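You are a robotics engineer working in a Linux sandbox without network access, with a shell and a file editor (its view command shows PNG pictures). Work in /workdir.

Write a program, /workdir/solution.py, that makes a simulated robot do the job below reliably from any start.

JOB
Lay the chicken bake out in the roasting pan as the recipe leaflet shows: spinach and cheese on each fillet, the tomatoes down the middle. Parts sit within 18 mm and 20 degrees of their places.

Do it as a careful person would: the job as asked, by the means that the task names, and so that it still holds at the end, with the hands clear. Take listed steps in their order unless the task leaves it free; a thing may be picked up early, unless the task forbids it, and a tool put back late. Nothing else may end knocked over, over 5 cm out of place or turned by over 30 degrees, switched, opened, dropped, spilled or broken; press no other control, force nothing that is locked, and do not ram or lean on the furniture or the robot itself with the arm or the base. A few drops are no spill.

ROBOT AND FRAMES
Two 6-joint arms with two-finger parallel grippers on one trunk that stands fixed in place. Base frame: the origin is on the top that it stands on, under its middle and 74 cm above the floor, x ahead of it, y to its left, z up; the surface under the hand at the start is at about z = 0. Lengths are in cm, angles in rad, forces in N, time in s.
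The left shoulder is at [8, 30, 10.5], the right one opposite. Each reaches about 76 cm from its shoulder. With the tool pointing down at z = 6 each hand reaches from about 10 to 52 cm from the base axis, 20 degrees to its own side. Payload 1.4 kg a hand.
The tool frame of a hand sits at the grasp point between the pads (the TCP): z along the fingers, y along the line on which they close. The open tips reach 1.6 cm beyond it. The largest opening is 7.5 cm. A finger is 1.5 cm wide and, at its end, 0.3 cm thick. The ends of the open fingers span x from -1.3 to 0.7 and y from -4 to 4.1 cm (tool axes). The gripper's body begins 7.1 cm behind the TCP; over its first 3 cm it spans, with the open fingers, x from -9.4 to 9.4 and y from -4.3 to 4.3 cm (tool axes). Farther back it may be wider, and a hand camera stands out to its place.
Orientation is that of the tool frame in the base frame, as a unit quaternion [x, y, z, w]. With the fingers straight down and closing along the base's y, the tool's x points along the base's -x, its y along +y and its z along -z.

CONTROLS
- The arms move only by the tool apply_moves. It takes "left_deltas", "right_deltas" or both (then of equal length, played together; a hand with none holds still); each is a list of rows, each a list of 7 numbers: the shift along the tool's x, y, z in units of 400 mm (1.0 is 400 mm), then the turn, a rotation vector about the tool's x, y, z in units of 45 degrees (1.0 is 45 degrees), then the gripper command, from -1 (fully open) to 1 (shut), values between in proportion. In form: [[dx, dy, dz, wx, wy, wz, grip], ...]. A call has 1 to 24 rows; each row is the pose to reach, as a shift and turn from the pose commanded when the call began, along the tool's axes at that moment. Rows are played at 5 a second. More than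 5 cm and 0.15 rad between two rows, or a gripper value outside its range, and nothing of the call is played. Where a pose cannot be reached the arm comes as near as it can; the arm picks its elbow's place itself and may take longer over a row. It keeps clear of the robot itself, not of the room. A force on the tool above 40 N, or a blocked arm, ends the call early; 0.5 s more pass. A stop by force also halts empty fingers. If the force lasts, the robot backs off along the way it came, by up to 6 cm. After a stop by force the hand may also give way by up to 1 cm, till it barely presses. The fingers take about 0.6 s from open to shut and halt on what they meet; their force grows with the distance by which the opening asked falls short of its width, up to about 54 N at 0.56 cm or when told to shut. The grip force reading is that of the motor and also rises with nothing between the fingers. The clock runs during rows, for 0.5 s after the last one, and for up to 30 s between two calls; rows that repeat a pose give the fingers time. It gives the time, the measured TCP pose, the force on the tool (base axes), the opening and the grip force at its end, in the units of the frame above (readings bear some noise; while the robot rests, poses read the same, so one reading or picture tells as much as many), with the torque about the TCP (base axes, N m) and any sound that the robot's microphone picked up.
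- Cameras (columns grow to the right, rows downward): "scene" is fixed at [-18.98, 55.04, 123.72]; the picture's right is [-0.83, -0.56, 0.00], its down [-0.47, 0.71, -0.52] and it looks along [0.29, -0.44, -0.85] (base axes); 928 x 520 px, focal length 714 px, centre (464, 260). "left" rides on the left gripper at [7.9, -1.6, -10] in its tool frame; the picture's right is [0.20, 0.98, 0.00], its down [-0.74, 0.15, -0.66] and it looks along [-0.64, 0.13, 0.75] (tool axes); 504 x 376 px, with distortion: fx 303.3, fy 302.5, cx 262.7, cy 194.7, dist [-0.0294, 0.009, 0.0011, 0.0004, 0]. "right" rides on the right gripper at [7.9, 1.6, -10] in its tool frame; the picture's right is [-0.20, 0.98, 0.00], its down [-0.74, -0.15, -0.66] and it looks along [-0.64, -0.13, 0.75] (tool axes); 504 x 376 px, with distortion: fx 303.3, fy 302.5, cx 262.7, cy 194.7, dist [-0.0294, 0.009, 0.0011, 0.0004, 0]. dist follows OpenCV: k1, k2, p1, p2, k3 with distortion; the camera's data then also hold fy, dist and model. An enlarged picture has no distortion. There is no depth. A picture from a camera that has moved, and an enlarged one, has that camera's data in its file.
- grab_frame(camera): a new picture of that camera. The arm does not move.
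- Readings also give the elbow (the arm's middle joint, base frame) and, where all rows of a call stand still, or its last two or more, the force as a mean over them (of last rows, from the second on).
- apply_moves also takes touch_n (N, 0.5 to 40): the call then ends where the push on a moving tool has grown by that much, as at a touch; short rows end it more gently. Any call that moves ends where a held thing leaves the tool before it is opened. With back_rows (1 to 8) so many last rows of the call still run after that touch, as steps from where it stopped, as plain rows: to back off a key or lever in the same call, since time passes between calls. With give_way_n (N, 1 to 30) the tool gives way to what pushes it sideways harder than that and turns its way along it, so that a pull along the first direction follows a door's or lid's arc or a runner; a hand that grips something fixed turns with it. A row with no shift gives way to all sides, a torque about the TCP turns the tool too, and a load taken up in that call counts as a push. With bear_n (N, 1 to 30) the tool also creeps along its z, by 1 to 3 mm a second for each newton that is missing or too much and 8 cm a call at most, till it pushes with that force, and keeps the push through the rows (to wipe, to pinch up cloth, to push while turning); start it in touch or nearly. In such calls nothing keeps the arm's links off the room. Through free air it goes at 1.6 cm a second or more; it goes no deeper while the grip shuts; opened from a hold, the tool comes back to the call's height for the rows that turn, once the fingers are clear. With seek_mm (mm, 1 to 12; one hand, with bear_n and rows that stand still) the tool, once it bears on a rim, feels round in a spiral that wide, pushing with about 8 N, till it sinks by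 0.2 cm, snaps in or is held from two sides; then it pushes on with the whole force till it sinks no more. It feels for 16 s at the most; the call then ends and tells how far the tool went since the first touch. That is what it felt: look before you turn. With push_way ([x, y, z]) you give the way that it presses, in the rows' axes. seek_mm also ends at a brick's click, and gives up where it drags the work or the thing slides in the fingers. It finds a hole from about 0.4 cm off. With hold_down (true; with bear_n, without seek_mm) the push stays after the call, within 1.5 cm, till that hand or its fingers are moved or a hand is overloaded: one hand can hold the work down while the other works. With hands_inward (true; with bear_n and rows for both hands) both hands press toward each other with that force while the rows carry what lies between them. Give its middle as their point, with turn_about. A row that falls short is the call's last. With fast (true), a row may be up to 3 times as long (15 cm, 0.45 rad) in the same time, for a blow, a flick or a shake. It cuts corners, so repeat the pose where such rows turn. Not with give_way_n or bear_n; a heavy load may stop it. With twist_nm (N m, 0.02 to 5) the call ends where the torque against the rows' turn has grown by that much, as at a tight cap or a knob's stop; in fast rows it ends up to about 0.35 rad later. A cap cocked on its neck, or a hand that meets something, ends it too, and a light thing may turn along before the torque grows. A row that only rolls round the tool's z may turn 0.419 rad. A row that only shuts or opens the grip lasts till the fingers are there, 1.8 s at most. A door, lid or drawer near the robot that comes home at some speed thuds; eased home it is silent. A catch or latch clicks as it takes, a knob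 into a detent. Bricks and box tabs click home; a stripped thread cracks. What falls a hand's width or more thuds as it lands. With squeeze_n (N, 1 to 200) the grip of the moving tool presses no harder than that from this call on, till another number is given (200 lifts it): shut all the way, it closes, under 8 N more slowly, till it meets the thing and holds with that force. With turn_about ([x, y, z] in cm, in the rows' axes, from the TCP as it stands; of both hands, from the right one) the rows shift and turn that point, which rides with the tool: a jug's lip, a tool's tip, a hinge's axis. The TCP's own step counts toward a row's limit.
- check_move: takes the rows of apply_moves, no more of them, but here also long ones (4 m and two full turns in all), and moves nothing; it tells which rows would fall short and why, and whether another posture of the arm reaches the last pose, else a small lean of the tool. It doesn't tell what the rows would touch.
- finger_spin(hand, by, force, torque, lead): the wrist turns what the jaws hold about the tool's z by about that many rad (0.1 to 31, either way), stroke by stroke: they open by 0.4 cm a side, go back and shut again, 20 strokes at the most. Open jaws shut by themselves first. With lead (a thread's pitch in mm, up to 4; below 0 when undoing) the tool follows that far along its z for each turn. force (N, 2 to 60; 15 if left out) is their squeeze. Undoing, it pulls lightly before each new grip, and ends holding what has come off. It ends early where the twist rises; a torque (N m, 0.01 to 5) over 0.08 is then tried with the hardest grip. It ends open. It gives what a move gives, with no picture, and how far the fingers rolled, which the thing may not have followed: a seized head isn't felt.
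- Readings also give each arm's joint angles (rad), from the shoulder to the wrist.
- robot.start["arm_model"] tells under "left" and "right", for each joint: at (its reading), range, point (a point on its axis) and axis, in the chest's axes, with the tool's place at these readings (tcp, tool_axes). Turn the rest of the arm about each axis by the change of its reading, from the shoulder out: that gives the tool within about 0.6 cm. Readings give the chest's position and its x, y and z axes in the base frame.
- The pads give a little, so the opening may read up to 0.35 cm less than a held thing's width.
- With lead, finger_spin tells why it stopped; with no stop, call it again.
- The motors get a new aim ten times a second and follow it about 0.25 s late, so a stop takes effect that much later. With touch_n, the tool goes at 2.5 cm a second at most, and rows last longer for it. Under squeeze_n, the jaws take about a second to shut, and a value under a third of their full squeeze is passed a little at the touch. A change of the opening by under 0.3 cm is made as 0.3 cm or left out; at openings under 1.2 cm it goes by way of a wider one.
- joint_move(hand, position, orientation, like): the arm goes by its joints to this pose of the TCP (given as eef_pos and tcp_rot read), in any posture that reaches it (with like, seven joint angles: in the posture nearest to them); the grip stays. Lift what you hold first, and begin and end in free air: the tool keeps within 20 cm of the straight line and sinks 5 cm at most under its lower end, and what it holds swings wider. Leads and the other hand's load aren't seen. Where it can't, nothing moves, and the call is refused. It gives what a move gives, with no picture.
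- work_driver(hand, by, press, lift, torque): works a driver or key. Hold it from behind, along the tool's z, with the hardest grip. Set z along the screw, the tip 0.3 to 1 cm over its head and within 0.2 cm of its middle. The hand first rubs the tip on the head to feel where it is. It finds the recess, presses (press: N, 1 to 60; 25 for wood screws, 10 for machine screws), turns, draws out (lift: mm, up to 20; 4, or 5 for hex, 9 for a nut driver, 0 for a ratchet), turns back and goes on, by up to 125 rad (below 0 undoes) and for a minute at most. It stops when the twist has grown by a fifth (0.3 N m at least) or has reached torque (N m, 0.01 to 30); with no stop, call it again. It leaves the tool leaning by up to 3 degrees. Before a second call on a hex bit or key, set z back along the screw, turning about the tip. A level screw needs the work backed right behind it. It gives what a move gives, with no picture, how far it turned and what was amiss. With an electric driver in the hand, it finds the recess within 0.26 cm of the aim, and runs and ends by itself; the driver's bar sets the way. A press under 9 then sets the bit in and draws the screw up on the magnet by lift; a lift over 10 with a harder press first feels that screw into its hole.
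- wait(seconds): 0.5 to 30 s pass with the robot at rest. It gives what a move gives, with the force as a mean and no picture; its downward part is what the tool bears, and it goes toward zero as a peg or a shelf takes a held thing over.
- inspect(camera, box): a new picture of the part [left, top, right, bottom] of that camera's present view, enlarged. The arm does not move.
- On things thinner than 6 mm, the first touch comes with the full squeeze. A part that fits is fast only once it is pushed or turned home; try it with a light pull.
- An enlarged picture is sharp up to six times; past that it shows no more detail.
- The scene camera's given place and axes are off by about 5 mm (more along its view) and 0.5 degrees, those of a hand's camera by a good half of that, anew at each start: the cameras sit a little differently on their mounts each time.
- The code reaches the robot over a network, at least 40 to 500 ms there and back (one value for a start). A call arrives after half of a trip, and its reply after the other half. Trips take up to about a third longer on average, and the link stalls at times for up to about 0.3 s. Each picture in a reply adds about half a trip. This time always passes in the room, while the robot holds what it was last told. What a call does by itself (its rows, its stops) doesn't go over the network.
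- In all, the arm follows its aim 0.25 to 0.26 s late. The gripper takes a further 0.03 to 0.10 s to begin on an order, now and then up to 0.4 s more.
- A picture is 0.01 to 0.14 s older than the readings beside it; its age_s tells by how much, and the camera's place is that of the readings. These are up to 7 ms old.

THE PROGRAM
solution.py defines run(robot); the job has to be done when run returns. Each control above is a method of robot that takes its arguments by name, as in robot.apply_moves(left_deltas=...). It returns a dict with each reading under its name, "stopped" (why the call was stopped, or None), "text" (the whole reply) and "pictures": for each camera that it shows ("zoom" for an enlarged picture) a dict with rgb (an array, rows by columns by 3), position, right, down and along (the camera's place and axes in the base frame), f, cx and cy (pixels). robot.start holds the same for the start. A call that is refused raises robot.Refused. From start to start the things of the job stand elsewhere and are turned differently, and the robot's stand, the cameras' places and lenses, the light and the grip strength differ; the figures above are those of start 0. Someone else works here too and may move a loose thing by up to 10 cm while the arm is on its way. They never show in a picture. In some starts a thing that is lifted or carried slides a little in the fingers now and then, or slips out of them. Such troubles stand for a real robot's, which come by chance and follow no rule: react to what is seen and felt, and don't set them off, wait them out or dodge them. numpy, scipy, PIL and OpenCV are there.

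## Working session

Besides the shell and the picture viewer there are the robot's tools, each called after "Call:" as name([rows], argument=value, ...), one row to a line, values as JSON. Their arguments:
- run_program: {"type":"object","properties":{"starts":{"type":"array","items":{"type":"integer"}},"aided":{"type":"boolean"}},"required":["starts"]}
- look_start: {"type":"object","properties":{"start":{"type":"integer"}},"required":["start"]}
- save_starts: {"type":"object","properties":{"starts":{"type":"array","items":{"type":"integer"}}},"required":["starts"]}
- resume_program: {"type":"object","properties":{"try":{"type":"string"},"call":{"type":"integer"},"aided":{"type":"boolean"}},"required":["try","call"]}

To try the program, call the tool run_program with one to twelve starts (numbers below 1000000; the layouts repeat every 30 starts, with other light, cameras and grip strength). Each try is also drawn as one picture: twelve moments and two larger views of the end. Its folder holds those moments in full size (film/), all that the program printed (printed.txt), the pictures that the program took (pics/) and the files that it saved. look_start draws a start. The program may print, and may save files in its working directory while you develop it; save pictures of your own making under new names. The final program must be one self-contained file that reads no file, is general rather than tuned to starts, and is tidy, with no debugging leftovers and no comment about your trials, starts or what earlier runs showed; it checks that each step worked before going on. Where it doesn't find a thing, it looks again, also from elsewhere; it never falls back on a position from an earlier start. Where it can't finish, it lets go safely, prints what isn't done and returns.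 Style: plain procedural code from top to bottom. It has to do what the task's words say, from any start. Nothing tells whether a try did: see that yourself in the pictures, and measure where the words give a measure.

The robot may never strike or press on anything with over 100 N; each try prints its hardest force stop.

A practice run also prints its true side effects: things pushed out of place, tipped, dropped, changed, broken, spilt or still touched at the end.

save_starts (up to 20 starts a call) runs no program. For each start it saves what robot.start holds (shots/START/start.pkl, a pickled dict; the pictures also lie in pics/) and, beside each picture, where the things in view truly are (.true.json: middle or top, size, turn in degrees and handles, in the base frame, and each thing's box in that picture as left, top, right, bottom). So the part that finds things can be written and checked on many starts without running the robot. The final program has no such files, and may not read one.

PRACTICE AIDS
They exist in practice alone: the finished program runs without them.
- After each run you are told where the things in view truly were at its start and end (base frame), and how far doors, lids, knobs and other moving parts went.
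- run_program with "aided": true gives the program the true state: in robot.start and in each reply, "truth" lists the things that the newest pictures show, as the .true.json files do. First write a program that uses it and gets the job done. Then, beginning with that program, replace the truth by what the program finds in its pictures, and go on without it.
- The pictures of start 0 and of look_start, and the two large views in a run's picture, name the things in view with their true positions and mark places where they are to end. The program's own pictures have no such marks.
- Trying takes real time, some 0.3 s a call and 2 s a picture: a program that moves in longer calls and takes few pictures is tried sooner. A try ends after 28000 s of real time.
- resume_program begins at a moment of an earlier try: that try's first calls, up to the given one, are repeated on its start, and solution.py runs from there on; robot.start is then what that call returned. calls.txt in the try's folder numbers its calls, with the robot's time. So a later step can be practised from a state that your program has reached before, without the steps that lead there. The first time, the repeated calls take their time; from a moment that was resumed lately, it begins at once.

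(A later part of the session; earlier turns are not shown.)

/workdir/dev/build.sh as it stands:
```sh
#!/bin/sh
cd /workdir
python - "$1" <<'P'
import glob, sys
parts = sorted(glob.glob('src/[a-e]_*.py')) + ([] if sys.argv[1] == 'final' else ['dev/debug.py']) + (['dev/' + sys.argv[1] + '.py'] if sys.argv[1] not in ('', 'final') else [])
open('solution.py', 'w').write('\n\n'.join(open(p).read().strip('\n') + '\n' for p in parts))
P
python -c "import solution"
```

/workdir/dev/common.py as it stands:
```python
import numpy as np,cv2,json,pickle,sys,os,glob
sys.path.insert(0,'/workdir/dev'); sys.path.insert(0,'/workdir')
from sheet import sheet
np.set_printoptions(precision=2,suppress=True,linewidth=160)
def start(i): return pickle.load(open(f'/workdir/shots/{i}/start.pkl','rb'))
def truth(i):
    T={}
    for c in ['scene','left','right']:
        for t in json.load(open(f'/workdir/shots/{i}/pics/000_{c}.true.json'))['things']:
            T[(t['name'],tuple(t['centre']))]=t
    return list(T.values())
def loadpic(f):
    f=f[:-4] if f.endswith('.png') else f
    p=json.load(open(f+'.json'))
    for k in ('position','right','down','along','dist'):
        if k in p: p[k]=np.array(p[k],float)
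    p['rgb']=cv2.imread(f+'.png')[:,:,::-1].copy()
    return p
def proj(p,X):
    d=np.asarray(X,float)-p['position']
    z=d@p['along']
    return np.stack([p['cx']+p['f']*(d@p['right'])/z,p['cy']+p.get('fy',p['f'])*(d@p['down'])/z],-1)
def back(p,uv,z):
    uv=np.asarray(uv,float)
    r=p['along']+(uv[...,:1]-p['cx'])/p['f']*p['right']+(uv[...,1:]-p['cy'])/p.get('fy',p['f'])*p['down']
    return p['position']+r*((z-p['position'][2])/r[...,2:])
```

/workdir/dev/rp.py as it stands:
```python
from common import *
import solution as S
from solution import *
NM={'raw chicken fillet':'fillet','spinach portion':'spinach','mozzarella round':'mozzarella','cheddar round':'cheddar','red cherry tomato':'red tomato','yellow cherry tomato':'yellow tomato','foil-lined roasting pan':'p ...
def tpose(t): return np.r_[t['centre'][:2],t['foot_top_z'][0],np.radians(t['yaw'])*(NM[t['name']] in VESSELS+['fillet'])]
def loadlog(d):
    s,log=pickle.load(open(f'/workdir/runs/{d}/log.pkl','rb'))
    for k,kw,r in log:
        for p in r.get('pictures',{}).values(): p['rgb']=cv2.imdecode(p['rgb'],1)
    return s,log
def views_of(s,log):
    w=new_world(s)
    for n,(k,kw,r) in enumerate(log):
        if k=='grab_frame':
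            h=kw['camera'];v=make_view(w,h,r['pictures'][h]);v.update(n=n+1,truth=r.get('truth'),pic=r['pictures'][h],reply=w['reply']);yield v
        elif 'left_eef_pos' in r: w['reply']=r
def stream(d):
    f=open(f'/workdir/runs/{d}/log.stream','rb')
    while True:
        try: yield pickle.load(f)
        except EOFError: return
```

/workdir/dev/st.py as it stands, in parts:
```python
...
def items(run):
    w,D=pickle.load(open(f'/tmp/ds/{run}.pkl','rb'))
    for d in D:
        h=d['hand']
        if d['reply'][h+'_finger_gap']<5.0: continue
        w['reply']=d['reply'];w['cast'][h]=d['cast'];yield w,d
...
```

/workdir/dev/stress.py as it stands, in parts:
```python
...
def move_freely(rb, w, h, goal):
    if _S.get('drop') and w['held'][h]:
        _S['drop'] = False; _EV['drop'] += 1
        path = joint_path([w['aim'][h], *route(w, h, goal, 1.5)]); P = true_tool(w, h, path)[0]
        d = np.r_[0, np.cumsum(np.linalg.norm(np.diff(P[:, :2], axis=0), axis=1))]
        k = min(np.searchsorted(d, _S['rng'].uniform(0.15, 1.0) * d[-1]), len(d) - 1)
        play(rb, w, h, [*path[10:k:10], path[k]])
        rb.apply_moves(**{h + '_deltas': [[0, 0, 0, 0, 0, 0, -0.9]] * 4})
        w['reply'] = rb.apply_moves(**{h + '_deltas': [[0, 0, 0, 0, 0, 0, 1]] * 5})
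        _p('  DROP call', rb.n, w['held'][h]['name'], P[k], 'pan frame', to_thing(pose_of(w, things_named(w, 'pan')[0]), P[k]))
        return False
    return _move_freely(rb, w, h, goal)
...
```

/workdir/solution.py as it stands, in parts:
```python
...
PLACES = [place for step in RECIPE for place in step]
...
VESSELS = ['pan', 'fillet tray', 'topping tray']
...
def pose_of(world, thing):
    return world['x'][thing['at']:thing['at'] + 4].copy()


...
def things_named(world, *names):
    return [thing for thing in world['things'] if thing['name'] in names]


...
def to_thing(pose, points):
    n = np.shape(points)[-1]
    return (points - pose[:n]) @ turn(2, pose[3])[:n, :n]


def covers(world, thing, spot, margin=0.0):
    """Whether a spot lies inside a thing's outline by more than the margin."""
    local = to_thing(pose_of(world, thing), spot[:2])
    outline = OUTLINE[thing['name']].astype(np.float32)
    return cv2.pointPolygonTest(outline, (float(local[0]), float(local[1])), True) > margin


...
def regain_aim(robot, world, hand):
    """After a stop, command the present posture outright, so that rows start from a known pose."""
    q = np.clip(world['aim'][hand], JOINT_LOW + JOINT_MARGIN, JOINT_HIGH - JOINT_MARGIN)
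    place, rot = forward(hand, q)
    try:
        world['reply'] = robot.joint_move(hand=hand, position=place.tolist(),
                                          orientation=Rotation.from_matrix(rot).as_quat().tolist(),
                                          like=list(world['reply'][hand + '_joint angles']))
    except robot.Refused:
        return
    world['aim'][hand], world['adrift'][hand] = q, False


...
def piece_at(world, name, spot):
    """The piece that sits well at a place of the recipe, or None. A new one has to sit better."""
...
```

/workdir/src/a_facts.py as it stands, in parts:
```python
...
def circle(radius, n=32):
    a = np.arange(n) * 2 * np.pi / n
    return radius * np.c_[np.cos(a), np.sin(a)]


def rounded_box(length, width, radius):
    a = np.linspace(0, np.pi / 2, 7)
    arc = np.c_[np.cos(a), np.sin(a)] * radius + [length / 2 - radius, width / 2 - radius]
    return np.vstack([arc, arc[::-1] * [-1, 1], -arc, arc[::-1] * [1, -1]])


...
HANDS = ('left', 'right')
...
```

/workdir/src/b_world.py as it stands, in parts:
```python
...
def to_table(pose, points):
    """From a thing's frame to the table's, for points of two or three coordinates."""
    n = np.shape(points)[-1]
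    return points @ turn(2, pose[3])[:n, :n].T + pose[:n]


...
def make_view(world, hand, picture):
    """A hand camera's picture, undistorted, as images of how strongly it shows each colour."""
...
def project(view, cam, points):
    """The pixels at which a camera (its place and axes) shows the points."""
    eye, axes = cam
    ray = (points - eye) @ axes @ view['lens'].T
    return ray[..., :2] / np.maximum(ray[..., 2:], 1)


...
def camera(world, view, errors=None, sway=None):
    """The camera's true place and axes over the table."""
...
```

```bash
cd /workdir && cut -c1-200 runs/025_start25/trace.txt; ls runs/025_start25; sh dev/build.sh stress
```

```text
  ADRIFT call 2 left
  ADRIFT call 105 right
SURVEY call 210 n 16 pan 38.3 7.6 -0.0 -88 (17/0); fille 33.8 37.2 -0.1 -85 (13/0); toppi 37.2 -22.7 -0.1 -90 (18/0); fille 43.9 1.2 0.4 -89 (11/0); fille 32.9 1.2 0.5 -88 (12/0); fille 32.5 14.0 0.5 
LEG call 210 t 1117.8 yellow tomato [47.5  -8.04  0.02 -0.  ] -> [38.35  4.33  0.4  -1.54] right tilt -10 cant 0 rise 0.3 ('yellow tomato', (3.3, 0))
  lower True calls 9 miss [ 0.08 -0.16 -0.27] aim dz 0.21 force [2.6, -1.4, 0.4] gap 3.9 q [ 0.34  0.85  1.08  1.23 -0.15  1.65] self 21.6
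  pick True gap 2.75 seen 0 err [ 0.1 -0.2  0.6]
  lower True calls 7 miss [ 0.04  0.01 -0.11] aim dz 0.14 force [0.7, 3.8, 0.5] gap 2.9 q [ 0.96  0.74  1.24  1.14  0.22 -1.94] self 22.3
  put [ 0.32 -0.19  0.01 -0.  ] seen 1 known True err [-0.1 -0.2  0.7]
LEG call 274 t 1222.1 red tomato [ 27.18 -29.93   0.37  -0.  ] -> [38.51 -2.29  0.4  -1.54] right tilt 5 cant 0 rise 0.3 ('red tomato', (9.9, 0))
  lower True calls 3 miss [-0.01 -0.03  0.16] aim dz -0.19 force [-0.3, -0.8, 3.1] gap 4.9 q [ 0.04 -0.02  2.26  0.86  0.03 -0.06] self 3.6
  pick True gap 2.69 seen 1 err [-0.  -0.3 -0.1]
  lower True calls 3 miss [ 0.11 -0.08  0.01] aim dz -0.17 force [0.3, 0.8, 1.8] gap 2.9 q [0.7  0.8  1.09 1.2  0.05 0.05] self 15.4
  put [-0.04  0.07  0.    0.  ] seen 1 known True err [  0.4 -19.9   0. ]
SURVEY call 534 n 16 pan 38.3 7.7 0.0 -88 (13/0); fille 33.8 37.2 -0.1 -85 (15/0); toppi 37.2 -22.8 -0.1 -90 (16/0); fille 43.9 1.4 0.4 -88 (8/0); fille 32.9 1.3 0.5 -88 (14/0); fille 32.4 14.1 0.5 -8
VERDICT ['spinach (-6.5, 5.5) off 30.0 0', 'spinach (6.5, -5.5) off 16.6 0', 'spinach (6.5, 5.5) off 17.3 0', 'spinach (-6.5, -5.5) off 29.5 0', 'mozzarella (-6.5, 5.5) off 37.5 0', 'mozzarella (6.5, 
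calls.txt
film
film.png
log.stream
pics
printed.txt
solution.py
trace.txt
```

Call:
run_program(starts=[55,57,33,41,46,53], aided=true)

```text
start 55: the program ran to its end; ended at 2284 s after 1830 calls; force stops 0; side effects: none; picture: runs/026_start55/film.png
truly, at the start (base frame, cm): foil-lined roasting pan middle [38.3, 7.7, 2.0], turned -89.0 degrees; raw chicken fillet middle [40.3, 42.3, 1.5], turned 1.0 degrees; spinach portion middle [47.3, -15.3, 1.2], turned -90.0 degrees; mozzarella round middle [47.3, -22.7, 1.2], turned -90.0 degrees; red cherry tomato middle [35.4, -27.7, 1.7], turned 120.0 degrees; raw chicken fillet middle [41.2, 33.3, 1.5], turned -171.0 degrees; spinach portion middle [40.6, -15.3, 1.2], turned -40.0 degrees; cheddar round middle [33.4, -21.7, 1.2], turned 76.0 degrees; yellow cherry tomato middle [49.6, -31.8, 1.7], turned 36.0 degrees; spinach portion middle [33.9, -15.3, 1.2], turned 10.0 degrees; cheddar round middle [19.1, -20.0, 0.8], turned -90.0 degrees; yellow cherry tomato middle [40.6, -29.7, 1.7], turned -90.0 degrees; raw chicken fillet middle [27.6, 32.1, 1.5], turned -179.0 degrees; spinach portion middle [27.2, -15.3, 1.2], turned 60.0 degrees; mozzarella round middle [40.6, -22.7, 1.2], turned -90.0 degrees; red cherry tomato middle [27.2, -29.7, 1.7], turned -90.0 degrees
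truly, at the end (base frame, cm): foil-lined roasting pan middle [38.3, 7.7, 2.0], turned -89.0 degrees; raw chicken fillet middle [43.6, 14.3, 1.5], turned -88.0 degrees; spinach portion middle [47.3, -15.3, 1.2], turned -90.0 degrees; mozzarella round middle [47.3, -22.7, 1.2], turned -90.0 degrees; red cherry tomato middle [38.2, 17.6, 1.7], turned 160.0 degrees; raw chicken fillet middle [41.3, 35.4, 1.5], turned 159.0 degrees; spinach portion middle [40.6, -15.3, 1.2], turned -40.0 degrees; cheddar round middle [33.5, -21.7, 1.2], turned 76.0 degrees; yellow cherry tomato middle [38.2, 4.7, 1.7], turned 125.0 degrees; raw chicken fillet middle [36.3, 30.4, 1.5], turned 11.0 degrees; spinach portion middle [34.7, -16.8, 1.2], turned 24.0 degrees; cheddar round middle [19.1, -20.0, 0.8], turned -90.0 degrees; yellow cherry tomato middle [38.3, 11.3, 1.7], turned 126.0 degrees; raw chicken fillet middle [39.3, 25.7, 1.6], turned -170.0 degrees; spinach portion middle [43.5, 14.1, 3.4], turned -2.0 degrees; mozzarella round middle [43.7, 14.2, 5.0], turned 33.0 degrees
Not done: fillet at (6.5, -5.5), fillet at (6.5, 5.5), fillet at (-6.5, -5.5), spinach at (6.5, -5.5), spinach at (6.5, 5.5), spinach at (-6.5, -5.5), mozzarella at (6.5, -5.5), cheddar at (6.5, 5.5), cheddar at (-6.5, -5.5)
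VERDICT ['fillet (6.5, -5.5) off 17.0 1', 'fillet (6.5, 5.5) off 13.0 1', 'fillet (-6.5, -5.5) off 10.9 1', 'spinach (6.5, -5.5) off 16.8 0', 'spinach (6.5, 5.5) off 12.8 0', 'spinach (-6.5, -5.5) off 10.8 0', 'mozzarella (6.5, -5.5) off 17.0 0', 'cheddar (6.5, 5.5) off 25.5 0', 'cheddar (-6.5, -5.5) off 36.0 0'] worst 1.0 cm 1 deg {'survey': 6, 'leg': 14, 'relay': 3, 'nopick': 1, 'drop': 5, 'gone': 2, 'new': 3, 'stuck': 1} fz 5 cpu 312

start 57: the program ran to its end; ended at 2862 s after 2292 calls; force stops 0; side effects: none; picture: runs/026_start57/film.png
truly, at the start (base frame, cm): foil-lined roasting pan middle [37.4, 8.8, 2.0], turned -96.0 degrees; raw chicken fillet middle [42.4, 43.1, 1.5], turned -3.0 degrees; spinach portion middle [47.3, -15.3, 1.2], turned -90.0 degrees; mozzarella round middle [47.3, -22.7, 1.2], turned -90.0 degrees; red cherry tomato middle [33.9, -29.7, 1.7], turned -90.0 degrees; raw chicken fillet middle [43.6, 32.5, 1.5], turned -34.0 degrees; spinach portion middle [40.6, -15.3, 1.2], turned -40.0 degrees; cheddar round middle [33.9, -22.7, 1.2], turned -90.0 degrees; yellow cherry tomato middle [47.3, -29.7, 1.7], turned -90.0 degrees; raw chicken fillet middle [28.8, 43.0, 1.5], turned 5.0 degrees; spinach portion middle [39.2, -23.3, 1.2], turned -92.0 degrees; cheddar round middle [18.9, -21.5, 0.8], turned 38.0 degrees; yellow cherry tomato middle [40.6, -29.7, 1.7], turned -90.0 degrees; raw chicken fillet middle [28.9, 34.0, 1.5], turned 177.0 degrees; spinach portion middle [27.6, -21.1, 1.2], turned -9.0 degrees; mozzarella round middle [28.5, -27.2, 1.2], turned -98.0 degrees
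truly, at the end (base frame, cm): foil-lined roasting pan middle [37.4, 8.8, 2.0], turned -96.0 degrees; raw chicken fillet middle [43.4, 14.6, 1.5], turned -96.0 degrees; spinach portion middle [32.5, 16.2, 3.4], turned -49.0 degrees; mozzarella round middle [43.6, 14.5, 5.0], turned 93.0 degrees; red cherry tomato middle [38.3, 18.6, 1.7], turned -130.0 degrees; raw chicken fillet middle [42.0, 2.0, 1.5], turned -97.0 degrees; spinach portion middle [41.7, 2.1, 3.4], turned 94.0 degrees; cheddar round middle [44.4, -3.3, 1.2], turned -117.0 degrees; yellow cherry tomato middle [37.7, 12.2, 1.7], turned 14.0 degrees; raw chicken fillet middle [31.3, 3.0, 1.5], turned -96.0 degrees; spinach portion middle [31.4, 3.2, 3.4], turned -53.0 degrees; cheddar round middle [41.7, 2.1, 5.0], turned -177.0 degrees; yellow cherry tomato middle [36.0, 5.3, 1.7], turned -112.0 degrees; raw chicken fillet middle [32.4, 16.3, 1.5], turned -97.0 degrees; spinach portion middle [43.1, 14.7, 3.4], turned 41.0 degrees; mozzarella round middle [31.6, 3.4, 5.0], turned -45.0 degrees
Not done: cheddar at (-6.5, -5.5)
VERDICT ['red tomato unlisted', 'cheddar (-6.5, -5.5) off 16.5 0'] worst 1.3 cm 1 deg {'survey': 6, 'leg': 23, 'relay': 2, 'drop': 6, 'new': 2, 'note': 1, 'stuck': 1} fz 3 cpu 381

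start 33: the program ran to its end; ended at 2055 s after 1791 calls; force stops 0; side effects: none; picture: runs/026_start33/film.png
truly, at the start (base frame, cm): foil-lined roasting pan middle [33.3, -3.2, 2.0], turned -91.0 degrees; raw chicken fillet middle [40.1, 34.4, 1.5], turned 8.0 degrees; spinach portion middle [47.3, -25.3, 1.2], turned -90.0 degrees; mozzarella round middle [49.4, -33.2, 1.2], turned -19.0 degrees; red cherry tomato middle [33.2, -41.2, 1.7], turned 43.0 degrees; raw chicken fillet middle [41.9, 25.6, 1.5], turned -164.0 degrees; spinach portion middle [40.6, -25.3, 1.2], turned -40.0 degrees; cheddar round middle [33.9, -32.7, 1.2], turned -90.0 degrees; yellow cherry tomato middle [47.3, -39.7, 1.7], turned -90.0 degrees; raw chicken fillet middle [26.8, 31.6, 1.5], turned 16.0 degrees; spinach portion middle [32.1, -24.5, 1.2], turned 151.0 degrees; cheddar round middle [27.2, -32.7, 1.2], turned -90.0 degrees; yellow cherry tomato middle [40.6, -39.7, 1.7], turned -90.0 degrees; raw chicken fillet middle [28.6, 22.8, 1.5], turned -172.0 degrees; spinach portion middle [25.5, -25.7, 1.2], turned 0.0 degrees; mozzarella round middle [41.3, -33.5, 1.2], turned 26.0 degrees
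truly, at the end (base frame, cm): foil-lined roasting pan middle [33.3, -3.3, 2.0], turned -91.0 degrees; raw chicken fillet middle [39.0, 3.1, 1.5], turned -90.0 degrees; spinach portion middle [27.9, 3.6, 3.4], turned -8.0 degrees; mozzarella round middle [38.9, 3.3, 5.0], turned 29.0 degrees; red cherry tomato middle [33.2, -13.1, 1.7], turned 139.0 degrees; raw chicken fillet middle [36.0, 14.0, 1.1], turned 172.0 degrees; spinach portion middle [27.2, -9.3, 3.4], turned -38.0 degrees; yellow cherry tomato middle [33.2, -6.7, 1.7], turned -37.0 degrees; raw chicken fillet middle [27.9, -9.6, 1.5], turned -90.0 degrees; cheddar round middle [27.9, 3.6, 5.0], turned -26.0 degrees; yellow cherry tomato middle [33.3, 0.1, 1.7], turned -42.0 degrees; raw chicken fillet middle [27.9, 3.5, 1.5], turned -91.0 degrees; spinach portion middle [38.8, 3.3, 3.4], turned 152.0 degrees; mozzarella round middle [42.5, -11.2, 2.3], turned 91.0 degrees; red cherry tomato middle [33.3, 6.6, 1.7], turned 68.0 degrees; steel tray middle [37.3, -32.5, 0.6], turned -90.0 degrees
Not done: fillet at (6.5, 5.5), spinach at (6.5, 5.5), mozzarella at (6.5, -5.5), cheddar at (6.5, 5.5)
VERDICT ['fillet (6.5, 5.5) off 10.8 1', 'red tomato unlisted', 'spinach (6.5, 5.5) off 11.5 0', 'mozzarella (6.5, -5.5) off 15.6 0', 'cheddar (6.5, 5.5) off 17.3 0'] worst 0.6 cm 1 deg {'survey': 5, 'leg': 17, 'relay': 2, 'drop': 4, 'new': 2, 'stuck': 2} fz 3 cpu 292

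start 41: the program ran to its end; ended at 2905 s after 2001 calls; force stops 0; side effects: none; picture: runs/026_start41/film.png
truly, at the start (base frame, cm): foil-lined roasting pan middle [35.3, 1.9, 2.0], turned -91.0 degrees; raw chicken fillet middle [41.1, 37.2, 1.5], turned -11.0 degrees; spinach portion middle [47.3, -20.3, 1.2], turned -90.0 degrees; mozzarella round middle [47.3, -27.7, 1.2], turned -90.0 degrees; red cherry tomato middle [33.9, -34.7, 1.7], turned -90.0 degrees; raw chicken fillet middle [38.9, 27.9, 1.5], turned -61.0 degrees; spinach portion middle [40.6, -20.3, 1.2], turned -40.0 degrees; cheddar round middle [32.5, -26.6, 1.2], turned -6.0 degrees; yellow cherry tomato middle [47.3, -34.7, 1.7], turned -90.0 degrees; raw chicken fillet middle [27.7, 39.0, 1.5], turned -3.0 degrees; spinach portion middle [33.9, -20.3, 1.2], turned 10.0 degrees; cheddar round middle [15.1, -28.7, 0.8], turned -158.0 degrees; yellow cherry tomato middle [40.6, -34.7, 1.7], turned -90.0 degrees; raw chicken fillet middle [24.0, 28.7, 1.5], turned -41.0 degrees; spinach portion middle [27.2, -20.3, 1.2], turned 60.0 degrees; mozzarella round middle [40.6, -27.7, 1.2], turned -90.0 degrees
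truly, at the end (base frame, cm): foil-lined roasting pan middle [35.3, 1.8, 2.0], turned -91.0 degrees; raw chicken fillet middle [41.0, 8.2, 1.5], turned -90.0 degrees; spinach portion middle [30.1, 8.3, 3.4], turned -126.0 degrees; mozzarella round middle [43.3, -1.3, 2.2], turned -130.0 degrees; red cherry tomato middle [35.7, 11.8, 1.7], turned -50.0 degrees; raw chicken fillet middle [40.6, -4.9, 1.5], turned -91.0 degrees; spinach portion middle [40.8, -4.9, 3.4], turned -16.0 degrees; cheddar round middle [40.7, -4.9, 5.0], turned -55.0 degrees; yellow cherry tomato middle [35.4, -1.3, 1.8], turned -146.0 degrees; raw chicken fillet middle [29.5, -4.5, 1.5], turned -91.0 degrees; spinach portion middle [29.5, -4.5, 3.4], turned 42.0 degrees; cheddar round middle [29.8, 8.5, 5.0], turned -157.0 degrees; yellow cherry tomato middle [35.2, 5.3, 1.7], turned 78.0 degrees; raw chicken fillet middle [30.2, 8.3, 1.5], turned -91.0 degrees; spinach portion middle [40.8, 8.2, 3.4], turned -20.0 degrees; mozzarella round middle [40.7, 8.3, 5.0], turned -50.0 degrees
Not done: mozzarella at (6.5, -5.5)
VERDICT ['red tomato unlisted', 'mozzarella (6.5, -5.5) off 14.7 0'] worst 1.0 cm 1 deg {'survey': 5, 'leg': 23, 'nopick': 1, 'drop': 7, 'new': 4, 'slid': 1, 'stuck': 1} fz 10 cpu 315

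start 46: the program ran to its end; ended at 4110 s after 2679 calls; force stops 0; side effects: none; picture: runs/026_start46/film.png
truly, at the start (base frame, cm): foil-lined roasting pan middle [37.3, 3.0, 2.0], turned -90.0 degrees; raw chicken fillet middle [40.0, 39.4, 1.5], turned 8.0 degrees; spinach portion middle [47.3, -20.3, 1.2], turned -90.0 degrees; mozzarella round middle [47.3, -27.7, 1.2], turned -90.0 degrees; red cherry tomato middle [33.8, -33.8, 1.7], turned -6.0 degrees; raw chicken fillet middle [41.9, 30.6, 1.5], turned -164.0 degrees; spinach portion middle [40.6, -20.3, 1.2], turned -40.0 degrees; cheddar round middle [33.9, -27.7, 1.2], turned -90.0 degrees; yellow cherry tomato middle [47.3, -34.7, 1.7], turned -90.0 degrees; raw chicken fillet middle [26.7, 36.5, 1.5], turned 16.0 degrees; spinach portion middle [33.9, -20.3, 1.2], turned 10.0 degrees; cheddar round middle [17.1, -25.9, 0.8], turned 132.0 degrees; yellow cherry tomato middle [38.6, -33.4, 1.7], turned -164.0 degrees; raw chicken fillet middle [26.4, 27.1, 1.5], turned -2.0 degrees; spinach portion middle [27.2, -20.3, 1.2], turned 60.0 degrees; mozzarella round middle [40.6, -27.7, 1.2], turned -90.0 degrees
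truly, at the end (base frame, cm): foil-lined roasting pan middle [37.3, 3.0, 2.0], turned -90.0 degrees; raw chicken fillet middle [42.8, -3.6, 1.5], turned -90.0 degrees; spinach portion middle [42.8, 10.5, 3.4], turned -56.0 degrees; mozzarella round middle [31.7, -3.1, 5.0], turned -52.0 degrees; red cherry tomato middle [37.5, 12.8, 1.7], turned 18.0 degrees; raw chicken fillet middle [31.8, 9.7, 1.5], turned -89.0 degrees; spinach portion middle [31.8, -3.3, 3.4], turned -7.0 degrees; cheddar round middle [33.9, -27.7, 1.2], turned -90.0 degrees; yellow cherry tomato middle [37.3, -0.4, 1.7], turned -99.0 degrees; raw chicken fillet middle [42.5, 10.5, 1.5], turned -78.0 degrees; spinach portion middle [39.2, -4.2, 2.4], turned 109.0 degrees; cheddar round middle [17.1, -25.9, 0.8], turned 132.0 degrees; yellow cherry tomato middle [37.2, 6.2, 1.7], turned 140.0 degrees; raw chicken fillet middle [31.8, -3.4, 1.5], turned -90.0 degrees; spinach portion middle [35.1, -8.3, 2.1], turned -97.0 degrees; mozzarella round middle [42.5, 10.3, 5.0], turned -51.0 degrees
Not done: spinach at (6.5, 5.5), spinach at (-6.5, -5.5), cheddar at (6.5, 5.5), cheddar at (-6.5, -5.5)
VERDICT ['red tomato unlisted', 'spinach (6.5, 5.5) off 4.6 0', 'spinach (-6.5, -5.5) off 11.0 0', 'cheddar (6.5, 5.5) off 26.1 0', 'cheddar (-6.5, -5.5) off 37.5 0'] worst 1.0 cm 12 deg {'survey': 9, 'leg': 20, 'relay': 1, 'nopick': 1, 'drop': 6, 'gone': 2, 'new': 2, 'stuck': 1} fz 6 cpu 474

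start 53: the program ran to its end; ended at 2996 s after 2441 calls; force stops 0; side effects: none; picture: runs/026_start53/film.png
truly, at the start (base frame, cm): foil-lined roasting pan middle [35.8, -1.2, 2.0], turned -95.0 degrees; raw chicken fillet middle [42.7, 32.4, 1.5], turned -8.0 degrees; spinach portion middle [47.3, -25.3, 1.2], turned -90.0 degrees; mozzarella round middle [47.3, -32.7, 1.2], turned -90.0 degrees; red cherry tomato middle [31.4, -38.4, 1.7], turned -31.0 degrees; raw chicken fillet middle [42.0, 23.4, 1.5], turned 180.0 degrees; spinach portion middle [40.6, -25.3, 1.2], turned -40.0 degrees; cheddar round middle [33.9, -32.7, 1.2], turned -90.0 degrees; yellow cherry tomato middle [50.0, -40.9, 1.7], turned 125.0 degrees; raw chicken fillet middle [29.1, 33.3, 1.5], turned 0.0 degrees; spinach portion middle [33.9, -25.3, 1.2], turned 10.0 degrees; cheddar round middle [15.7, -30.4, 0.8], turned -14.0 degrees; yellow cherry tomato middle [40.6, -39.7, 1.7], turned -90.0 degrees; raw chicken fillet middle [28.4, 24.4, 1.5], turned 172.0 degrees; spinach portion middle [26.0, -22.9, 1.2], turned -135.0 degrees; mozzarella round middle [40.6, -32.7, 1.2], turned -90.0 degrees
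truly, at the end (base frame, cm): foil-lined roasting pan middle [35.8, -1.2, 2.0], turned -95.0 degrees; raw chicken fillet middle [29.9, -7.1, 1.5], turned -94.0 degrees; spinach portion middle [29.8, -7.2, 3.4], turned -9.0 degrees; mozzarella round middle [29.7, -7.2, 5.0], turned 60.0 degrees; red cherry tomato middle [43.6, -13.3, 1.7], turned 91.0 degrees; raw chicken fillet middle [40.7, -8.1, 1.5], turned -94.0 degrees; spinach portion middle [41.7, 5.2, 3.4], turned -88.0 degrees; cheddar round middle [40.7, -8.0, 5.0], turned -50.0 degrees; yellow cherry tomato middle [35.4, -4.7, 1.7], turned 156.0 degrees; raw chicken fillet middle [42.1, 5.6, 1.5], turned -93.0 degrees; spinach portion middle [31.0, 6.4, 3.4], turned -7.0 degrees; cheddar round middle [31.0, 6.0, 5.0], turned -172.0 degrees; yellow cherry tomato middle [36.1, 2.1, 1.7], turned -42.0 degrees; raw chicken fillet middle [30.6, 5.7, 1.5], turned -95.0 degrees; spinach portion middle [40.7, -8.0, 3.4], turned -119.0 degrees; mozzarella round middle [41.5, 5.1, 5.0], turned -162.0 degrees
Not done: red tomato at (9.9, 0)
VERDICT ['red tomato unlisted', 'red tomato unlisted'] worst 0.8 cm 2 deg {'survey': 7, 'leg': 24, 'relay': 2, 'nopick': 1, 'drop': 7, 'new': 4, 'stuck': 1, 'note': 1} fz 4 cpu 413
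```

```bash
cd /workdir && cp -r src src_v10a
cp dev/sol_v9.py /tmp/keep.py; sh dev/build.sh final; grep -H "DROP\|STUCK" runs/026_*/trace.txt | sed 's/runs.026_start//;s/.trace.txt//;s/ call//;s/pan frame/pf/' | cut -c1-150; cd dev; cat > stuck.py <<'E'
from rp import *
np.set_printoptions(precision=1,suppress=True,linewidth=200)
# for each stuck moment: truth pieces that are not in place, whether known, and the two best pictures of each
tiles=[]
for run in sys.argv[1:]:
    pics=[];T={}
    for e in stream(run):
        if isinstance(e,dict): continue
        k,kw,r=e
        if k=='world' and kw['tag']=='survey': pics=[];T={}
        if k=='grab_frame':
            pics.append(r['pictures'][kw['camera']])
            for t in r.get('truth') or []:
                if t['name'] in NM: T[NM[t['name']],tuple(t['centre'])]=t
        if k=='world' and kw['tag']=='stuck':
            w=r;pan=pose_of(w,things_named(w,'pan')[0]);placed=[piece_at(w,*p) for p in PLACES]
            for (n,c),t in T.items():
                if n in VESSELS: continue
                m=[x for x in things_named(w,n) if np.linalg.norm(pose_of(w,x)[:2]-c[:2])<1.5]
                l=to_thing(pan,np.array(c))
                if m and m[0] in placed: continue
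                if m and n!='fillet' and any(covers(w,v,np.array(c)) for v in things_named(w,'topping tray')) or (m and c[0]<21): continue
                print(run,kw['n'],n,'pf',l,'z',t['foot_top_z'],'KNOWN err %s %d/%d'%(pose_of(w,m[0])[:3]-tpose(t)[:3],m[0]['seen'],m[0]['missed']) if m else 'UNKNOWN')
                best=[]
                for p in pics:
                    d=np.array(c)-p['position'];v=np.array([d@p['right'],d@p['down'],d@p['along']]);u=v[:2]/v[2]*p['f']+[p['cx'],p['cy']]
                    if v[2]>0 and 70<u[0]<430 and 10<u[1]<150: best.append((np.linalg.norm(d),u,p))
                if best:
                    _,u,p=min(best,key=lambda b:b[0]);im=cv2.imdecode(p['rgb'],1);im=cv2.getRectSubPix(im,(200,200),(float(u[0]),float(max(u[1],100))));im=cv2.resize(im,(300,300));cv2.putText(im,run[-2:]+' '+n,(3,15),0,.55,(255,0,255),2);tiles.append(im)
while len(tiles)%5: tiles.append(tiles[0]*0)
cv2.imwrite('/tmp/a.png',np.vstack([np.hstack(tiles[i:i+5]) for i in range(0,len(tiles),5)]))
E
python stuck.py 026_start{55,57,33,41,46,53}
```

```text
33:  DROP 334 fillet [37.34 12.28  8.24] pf [-15.55   3.86   8.22]
33:STUCK 847 [('fillet', (6.5, 5.5))] lacking {}
33:  DROP 965 yellow tomato [ 37.68 -11.28   8.61] pf [7.96 4.53 8.59]
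33:  DROP 1188 spinach [38.74 -6.59  9.71] pf [3.24 5.5  9.67]
33:  DROP 1266 mozzarella [ 43.77 -11.56  10.67] pf [ 8.15 10.6  10.63]
33:STUCK 1787 [('mozzarella', (6.5, -5.5))] lacking {'mozzarella': 1}
41:  DROP 323 fillet [41.04 -2.47  8.24] pf [4.16 5.73 8.22]
41:  DROP 558 yellow tomato [39.17 -6.22  8.35] pf [7.95 3.93 8.34]
41:  DROP 861 red tomato [ 36.19 -15.9    9.11] pf [17.65  1.11  9.09]
41:  DROP 1082 spinach [29.83  8.02 10.56] pf [-6.17 -5.61 10.55]
41:  DROP 1169 mozzarella [ 42.78 -22.48   8.71] pf [24.14  7.79  8.71]
41:  DROP 1201 mozzarella [ 44.14 -18.07   8.76] pf [19.71  9.08  8.75]
41:  DROP 1437 mozzarella [44.31 -2.66 10.82] pf [ 4.31  8.97 10.83]
41:STUCK 1997 [('mozzarella', (6.5, -5.5))] lacking {'mozzarella': 1}
46:  DROP 233 fillet [32.46 33.6   9.33] pf [-30.46  -4.67   9.32]
46:  DROP 265 fillet [42.96 32.22  8.22] pf [-29.06   5.82   8.21]
46:  DROP 909 fillet [42.41 -0.3   8.62] pf [3.41 5.23 8.63]
46:  DROP 1384 spinach [ 35.69 -10.66  10.35] pf [13.77 -1.52 10.36]
46:  DROP 1625 spinach [41.26 -3.87 11.22] pf [ 7.    4.04 11.24]
46:  DROP 1864 spinach [ 47.26 -11.22   9.06] pf [14.4  10.02  9.07]
46:STUCK 2380 [('spinach', (6.5, 5.5)), ('spinach', (-6.5, -5.5))] lacking {'spinach': 1}
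53:  DROP 233 fillet [41.9   5.56  8.4 ] pf [-7.11  5.56  8.39]
53:  DROP 512 red tomato [ 43.69 -13.31   8.9 ] pf [11.52  8.84  8.89]
53:  DROP 548 red tomato [ 33.29 -36.5    9.62] pf [35.47  0.31  9.62]
53:STUCK 1120 [('red tomato', (9.9, 0))] lacking {}
53:  DROP 1144 spinach [ 37.53 -15.57   8.84] pf [14.28  2.87  8.82]
53:  DROP 1401 mozzarella [ 43.73 -21.35  10.96] pf [19.53  9.52 10.94]
53:  DROP 1732 cheddar [ 33.2  -22.64  11.85] pf [21.65 -0.89 11.84]
53:  DROP 1970 cheddar [30.61  3.97 11.78] pf [-4.67 -5.6  11.77]
55:  DROP 231 fillet [38.86 31.26  9.25] pf [-23.54   1.21   9.24]
55:  DROP 467 fillet [43.95 15.89  8.29] pf [-8.02  5.91  8.3 ]
55:  DROP 765 fillet [38.58 24.93  9.61] pf [-17.23   0.79   9.64]
55:STUCK 982 [('fillet', (6.5, -5.5)), ('fillet', (6.5, 5.5)), ('fillet', (-6.5, -5.5))] lacking {}
55:  DROP 1152 red tomato [ 35.04 -22.46  10.07] pf [30.04 -3.95 10.11]
55:  DROP 1239 spinach [ 32.22 -11.47   8.67] pf [18.97 -6.5   8.7 ]
57:  DROP 228 fillet [45.5  23.39  8.27] pf [-15.29   6.45   8.24]
57:  DROP 751 yellow tomato [ 43.81 -22.41   8.03] pf [30.46  9.81  7.99]
57:  DROP 1046 yellow tomato [41.48 -4.84  8.33] pf [13.16  5.58  8.28]
57:  DROP 1431 mozzarella [42.67  8.47 11.45] pf [-0.22  5.25 11.39]
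57:  DROP 1720 mozzarella [ 34.14 -16.85  12.43] pf [25.9  -0.41 12.37]
57:  DROP 1808 cheddar [41.88 -5.73 11.56] pf [13.98  6.04 11.5 ]
57:STUCK 2288 [('cheddar', (-6.5, -5.5))] lacking {}
026_start55 982 fillet pf [-27.6   3.7   1.5] z [0.4, 2.6] KNOWN err [ 0.  0. -0.] 8/0
026_start55 982 fillet pf [-22.8  -1.4   1.5] z [0.4, 2.6] KNOWN err [-0.1  0.   0.2] 7/0
026_start55 982 fillet pf [-18.    1.5   1.6] z [-0.6, 3.9] KNOWN err [ 0.3 -0.1  0.7] 4/0
026_start57 2288 cheddar pf [11.3  8.3  1.1] z [0.4, 1.9] KNOWN err [-0. -0. -0.] 7/0
026_start33 847 fillet pf [-17.3   2.5   1.1] z [0.0, 2.2] KNOWN err [-0.  0. -0.] 5/0
026_start33 1787 fillet pf [-17.3   2.5   1.1] z [0.0, 2.2] KNOWN err [-0.1  0.   0. ] 6/0
026_start33 1787 mozzarella pf [7.8 9.3 2.3] z [-0.3, 4.8] UNKNOWN
026_start41 1997 mozzarella pf [2.9 8.  2.2] z [-0.1, 4.4] UNKNOWN
026_start46 2380 spinach pf [7.3 1.9 2.4] z [-0.1, 5.0] UNKNOWN
026_start46 2380 spinach pf [11.4 -2.2  2.1] z [-0.2, 4.4] KNOWN err [0.1 0.2 0.9] 7/0
026_start53 1120 red tomato pf [11.5  8.7  1.7] z [0.4, 3.0] KNOWN err [0.1 0.  0. ] 1/1
```

View /tmp/a.png

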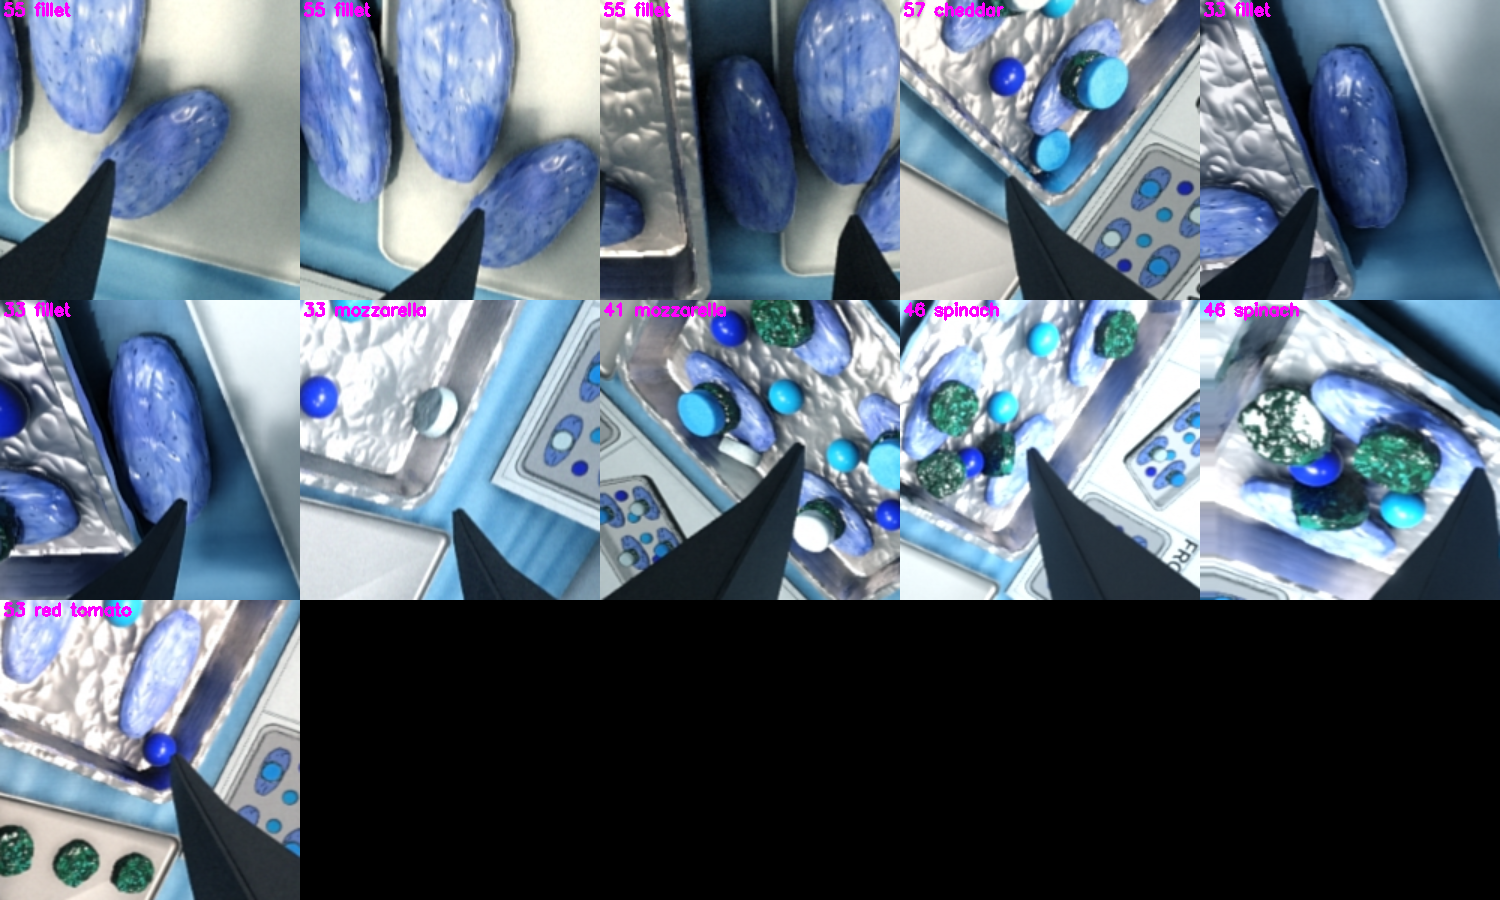

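```bash
cd /workdir
cd dev; cat > wall.py <<'E'
from rp import *
np.set_printoptions(precision=2,suppress=True,linewidth=200)
run='026_start53';last=None;out=[];W=[]
for e in stream(run):
    if isinstance(e,dict): continue
    k,kw,r=e
    if k=='world':
        if last is not None and kw['tag']=='look' and len(out)<40:
            w=dict(r);w['reply']=last[2];p=dict(last[1]);p['rgb']=cv2.imdecode(p['rgb'],1);h=last[0];w['held']=dict.fromkeys(HANDS)
            v=make_view(w,h,p);v['sway']=w['sway'][h];cam=camera(w,v);pan=pose_of(w,things_named(w,'pan')[0])
            l=to_thing(pan,cam[0])
            if abs(l[0])<12 and abs(l[1])<12:
                lens=np.array([[p['f'],0,p['cx']],[0,p['fy'],p['cy']],[0,0,1]]);im=cv2.undistort(p['rgb'],lens,np.array(p['dist'],float),None,v['lens'])[:300,:,::-1];im=cv2.resize(im,None,fx=2,fy=2)
                for ins,z,c in ((0,4,(0,255,0)),(1.1,4,(255,0,0)),(1.35,.4,(0,0,255)),(2.3,.4,(0,255,255))):
                    o=rounded_box(31-2*ins,23-2*ins,max(2.6-ins,.3));o=np.vstack([np.linspace(a,b,12) for a,b in zip(o,np.roll(o,-1,0))])
                    for u in project(v,cam,to_table(pan,np.c_[o,np.full(len(o),z)])): cv2.circle(im,tuple((2*u+.5).astype(int)),1,c,-1)
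                out.append(im)
        last=None;tag=kw['tag']
    elif k=='grab_frame': last=(kw['camera'],r['pictures'][kw['camera']],rep) if tag=='look' else None
    elif 'left_eef_pos' in r: rep=r
    if len(out)>=8: break
print(len(out));cv2.imwrite('/tmp/a.png',np.vstack([out[0],out[3]]))
E
python wall.py
```

```text
8
```

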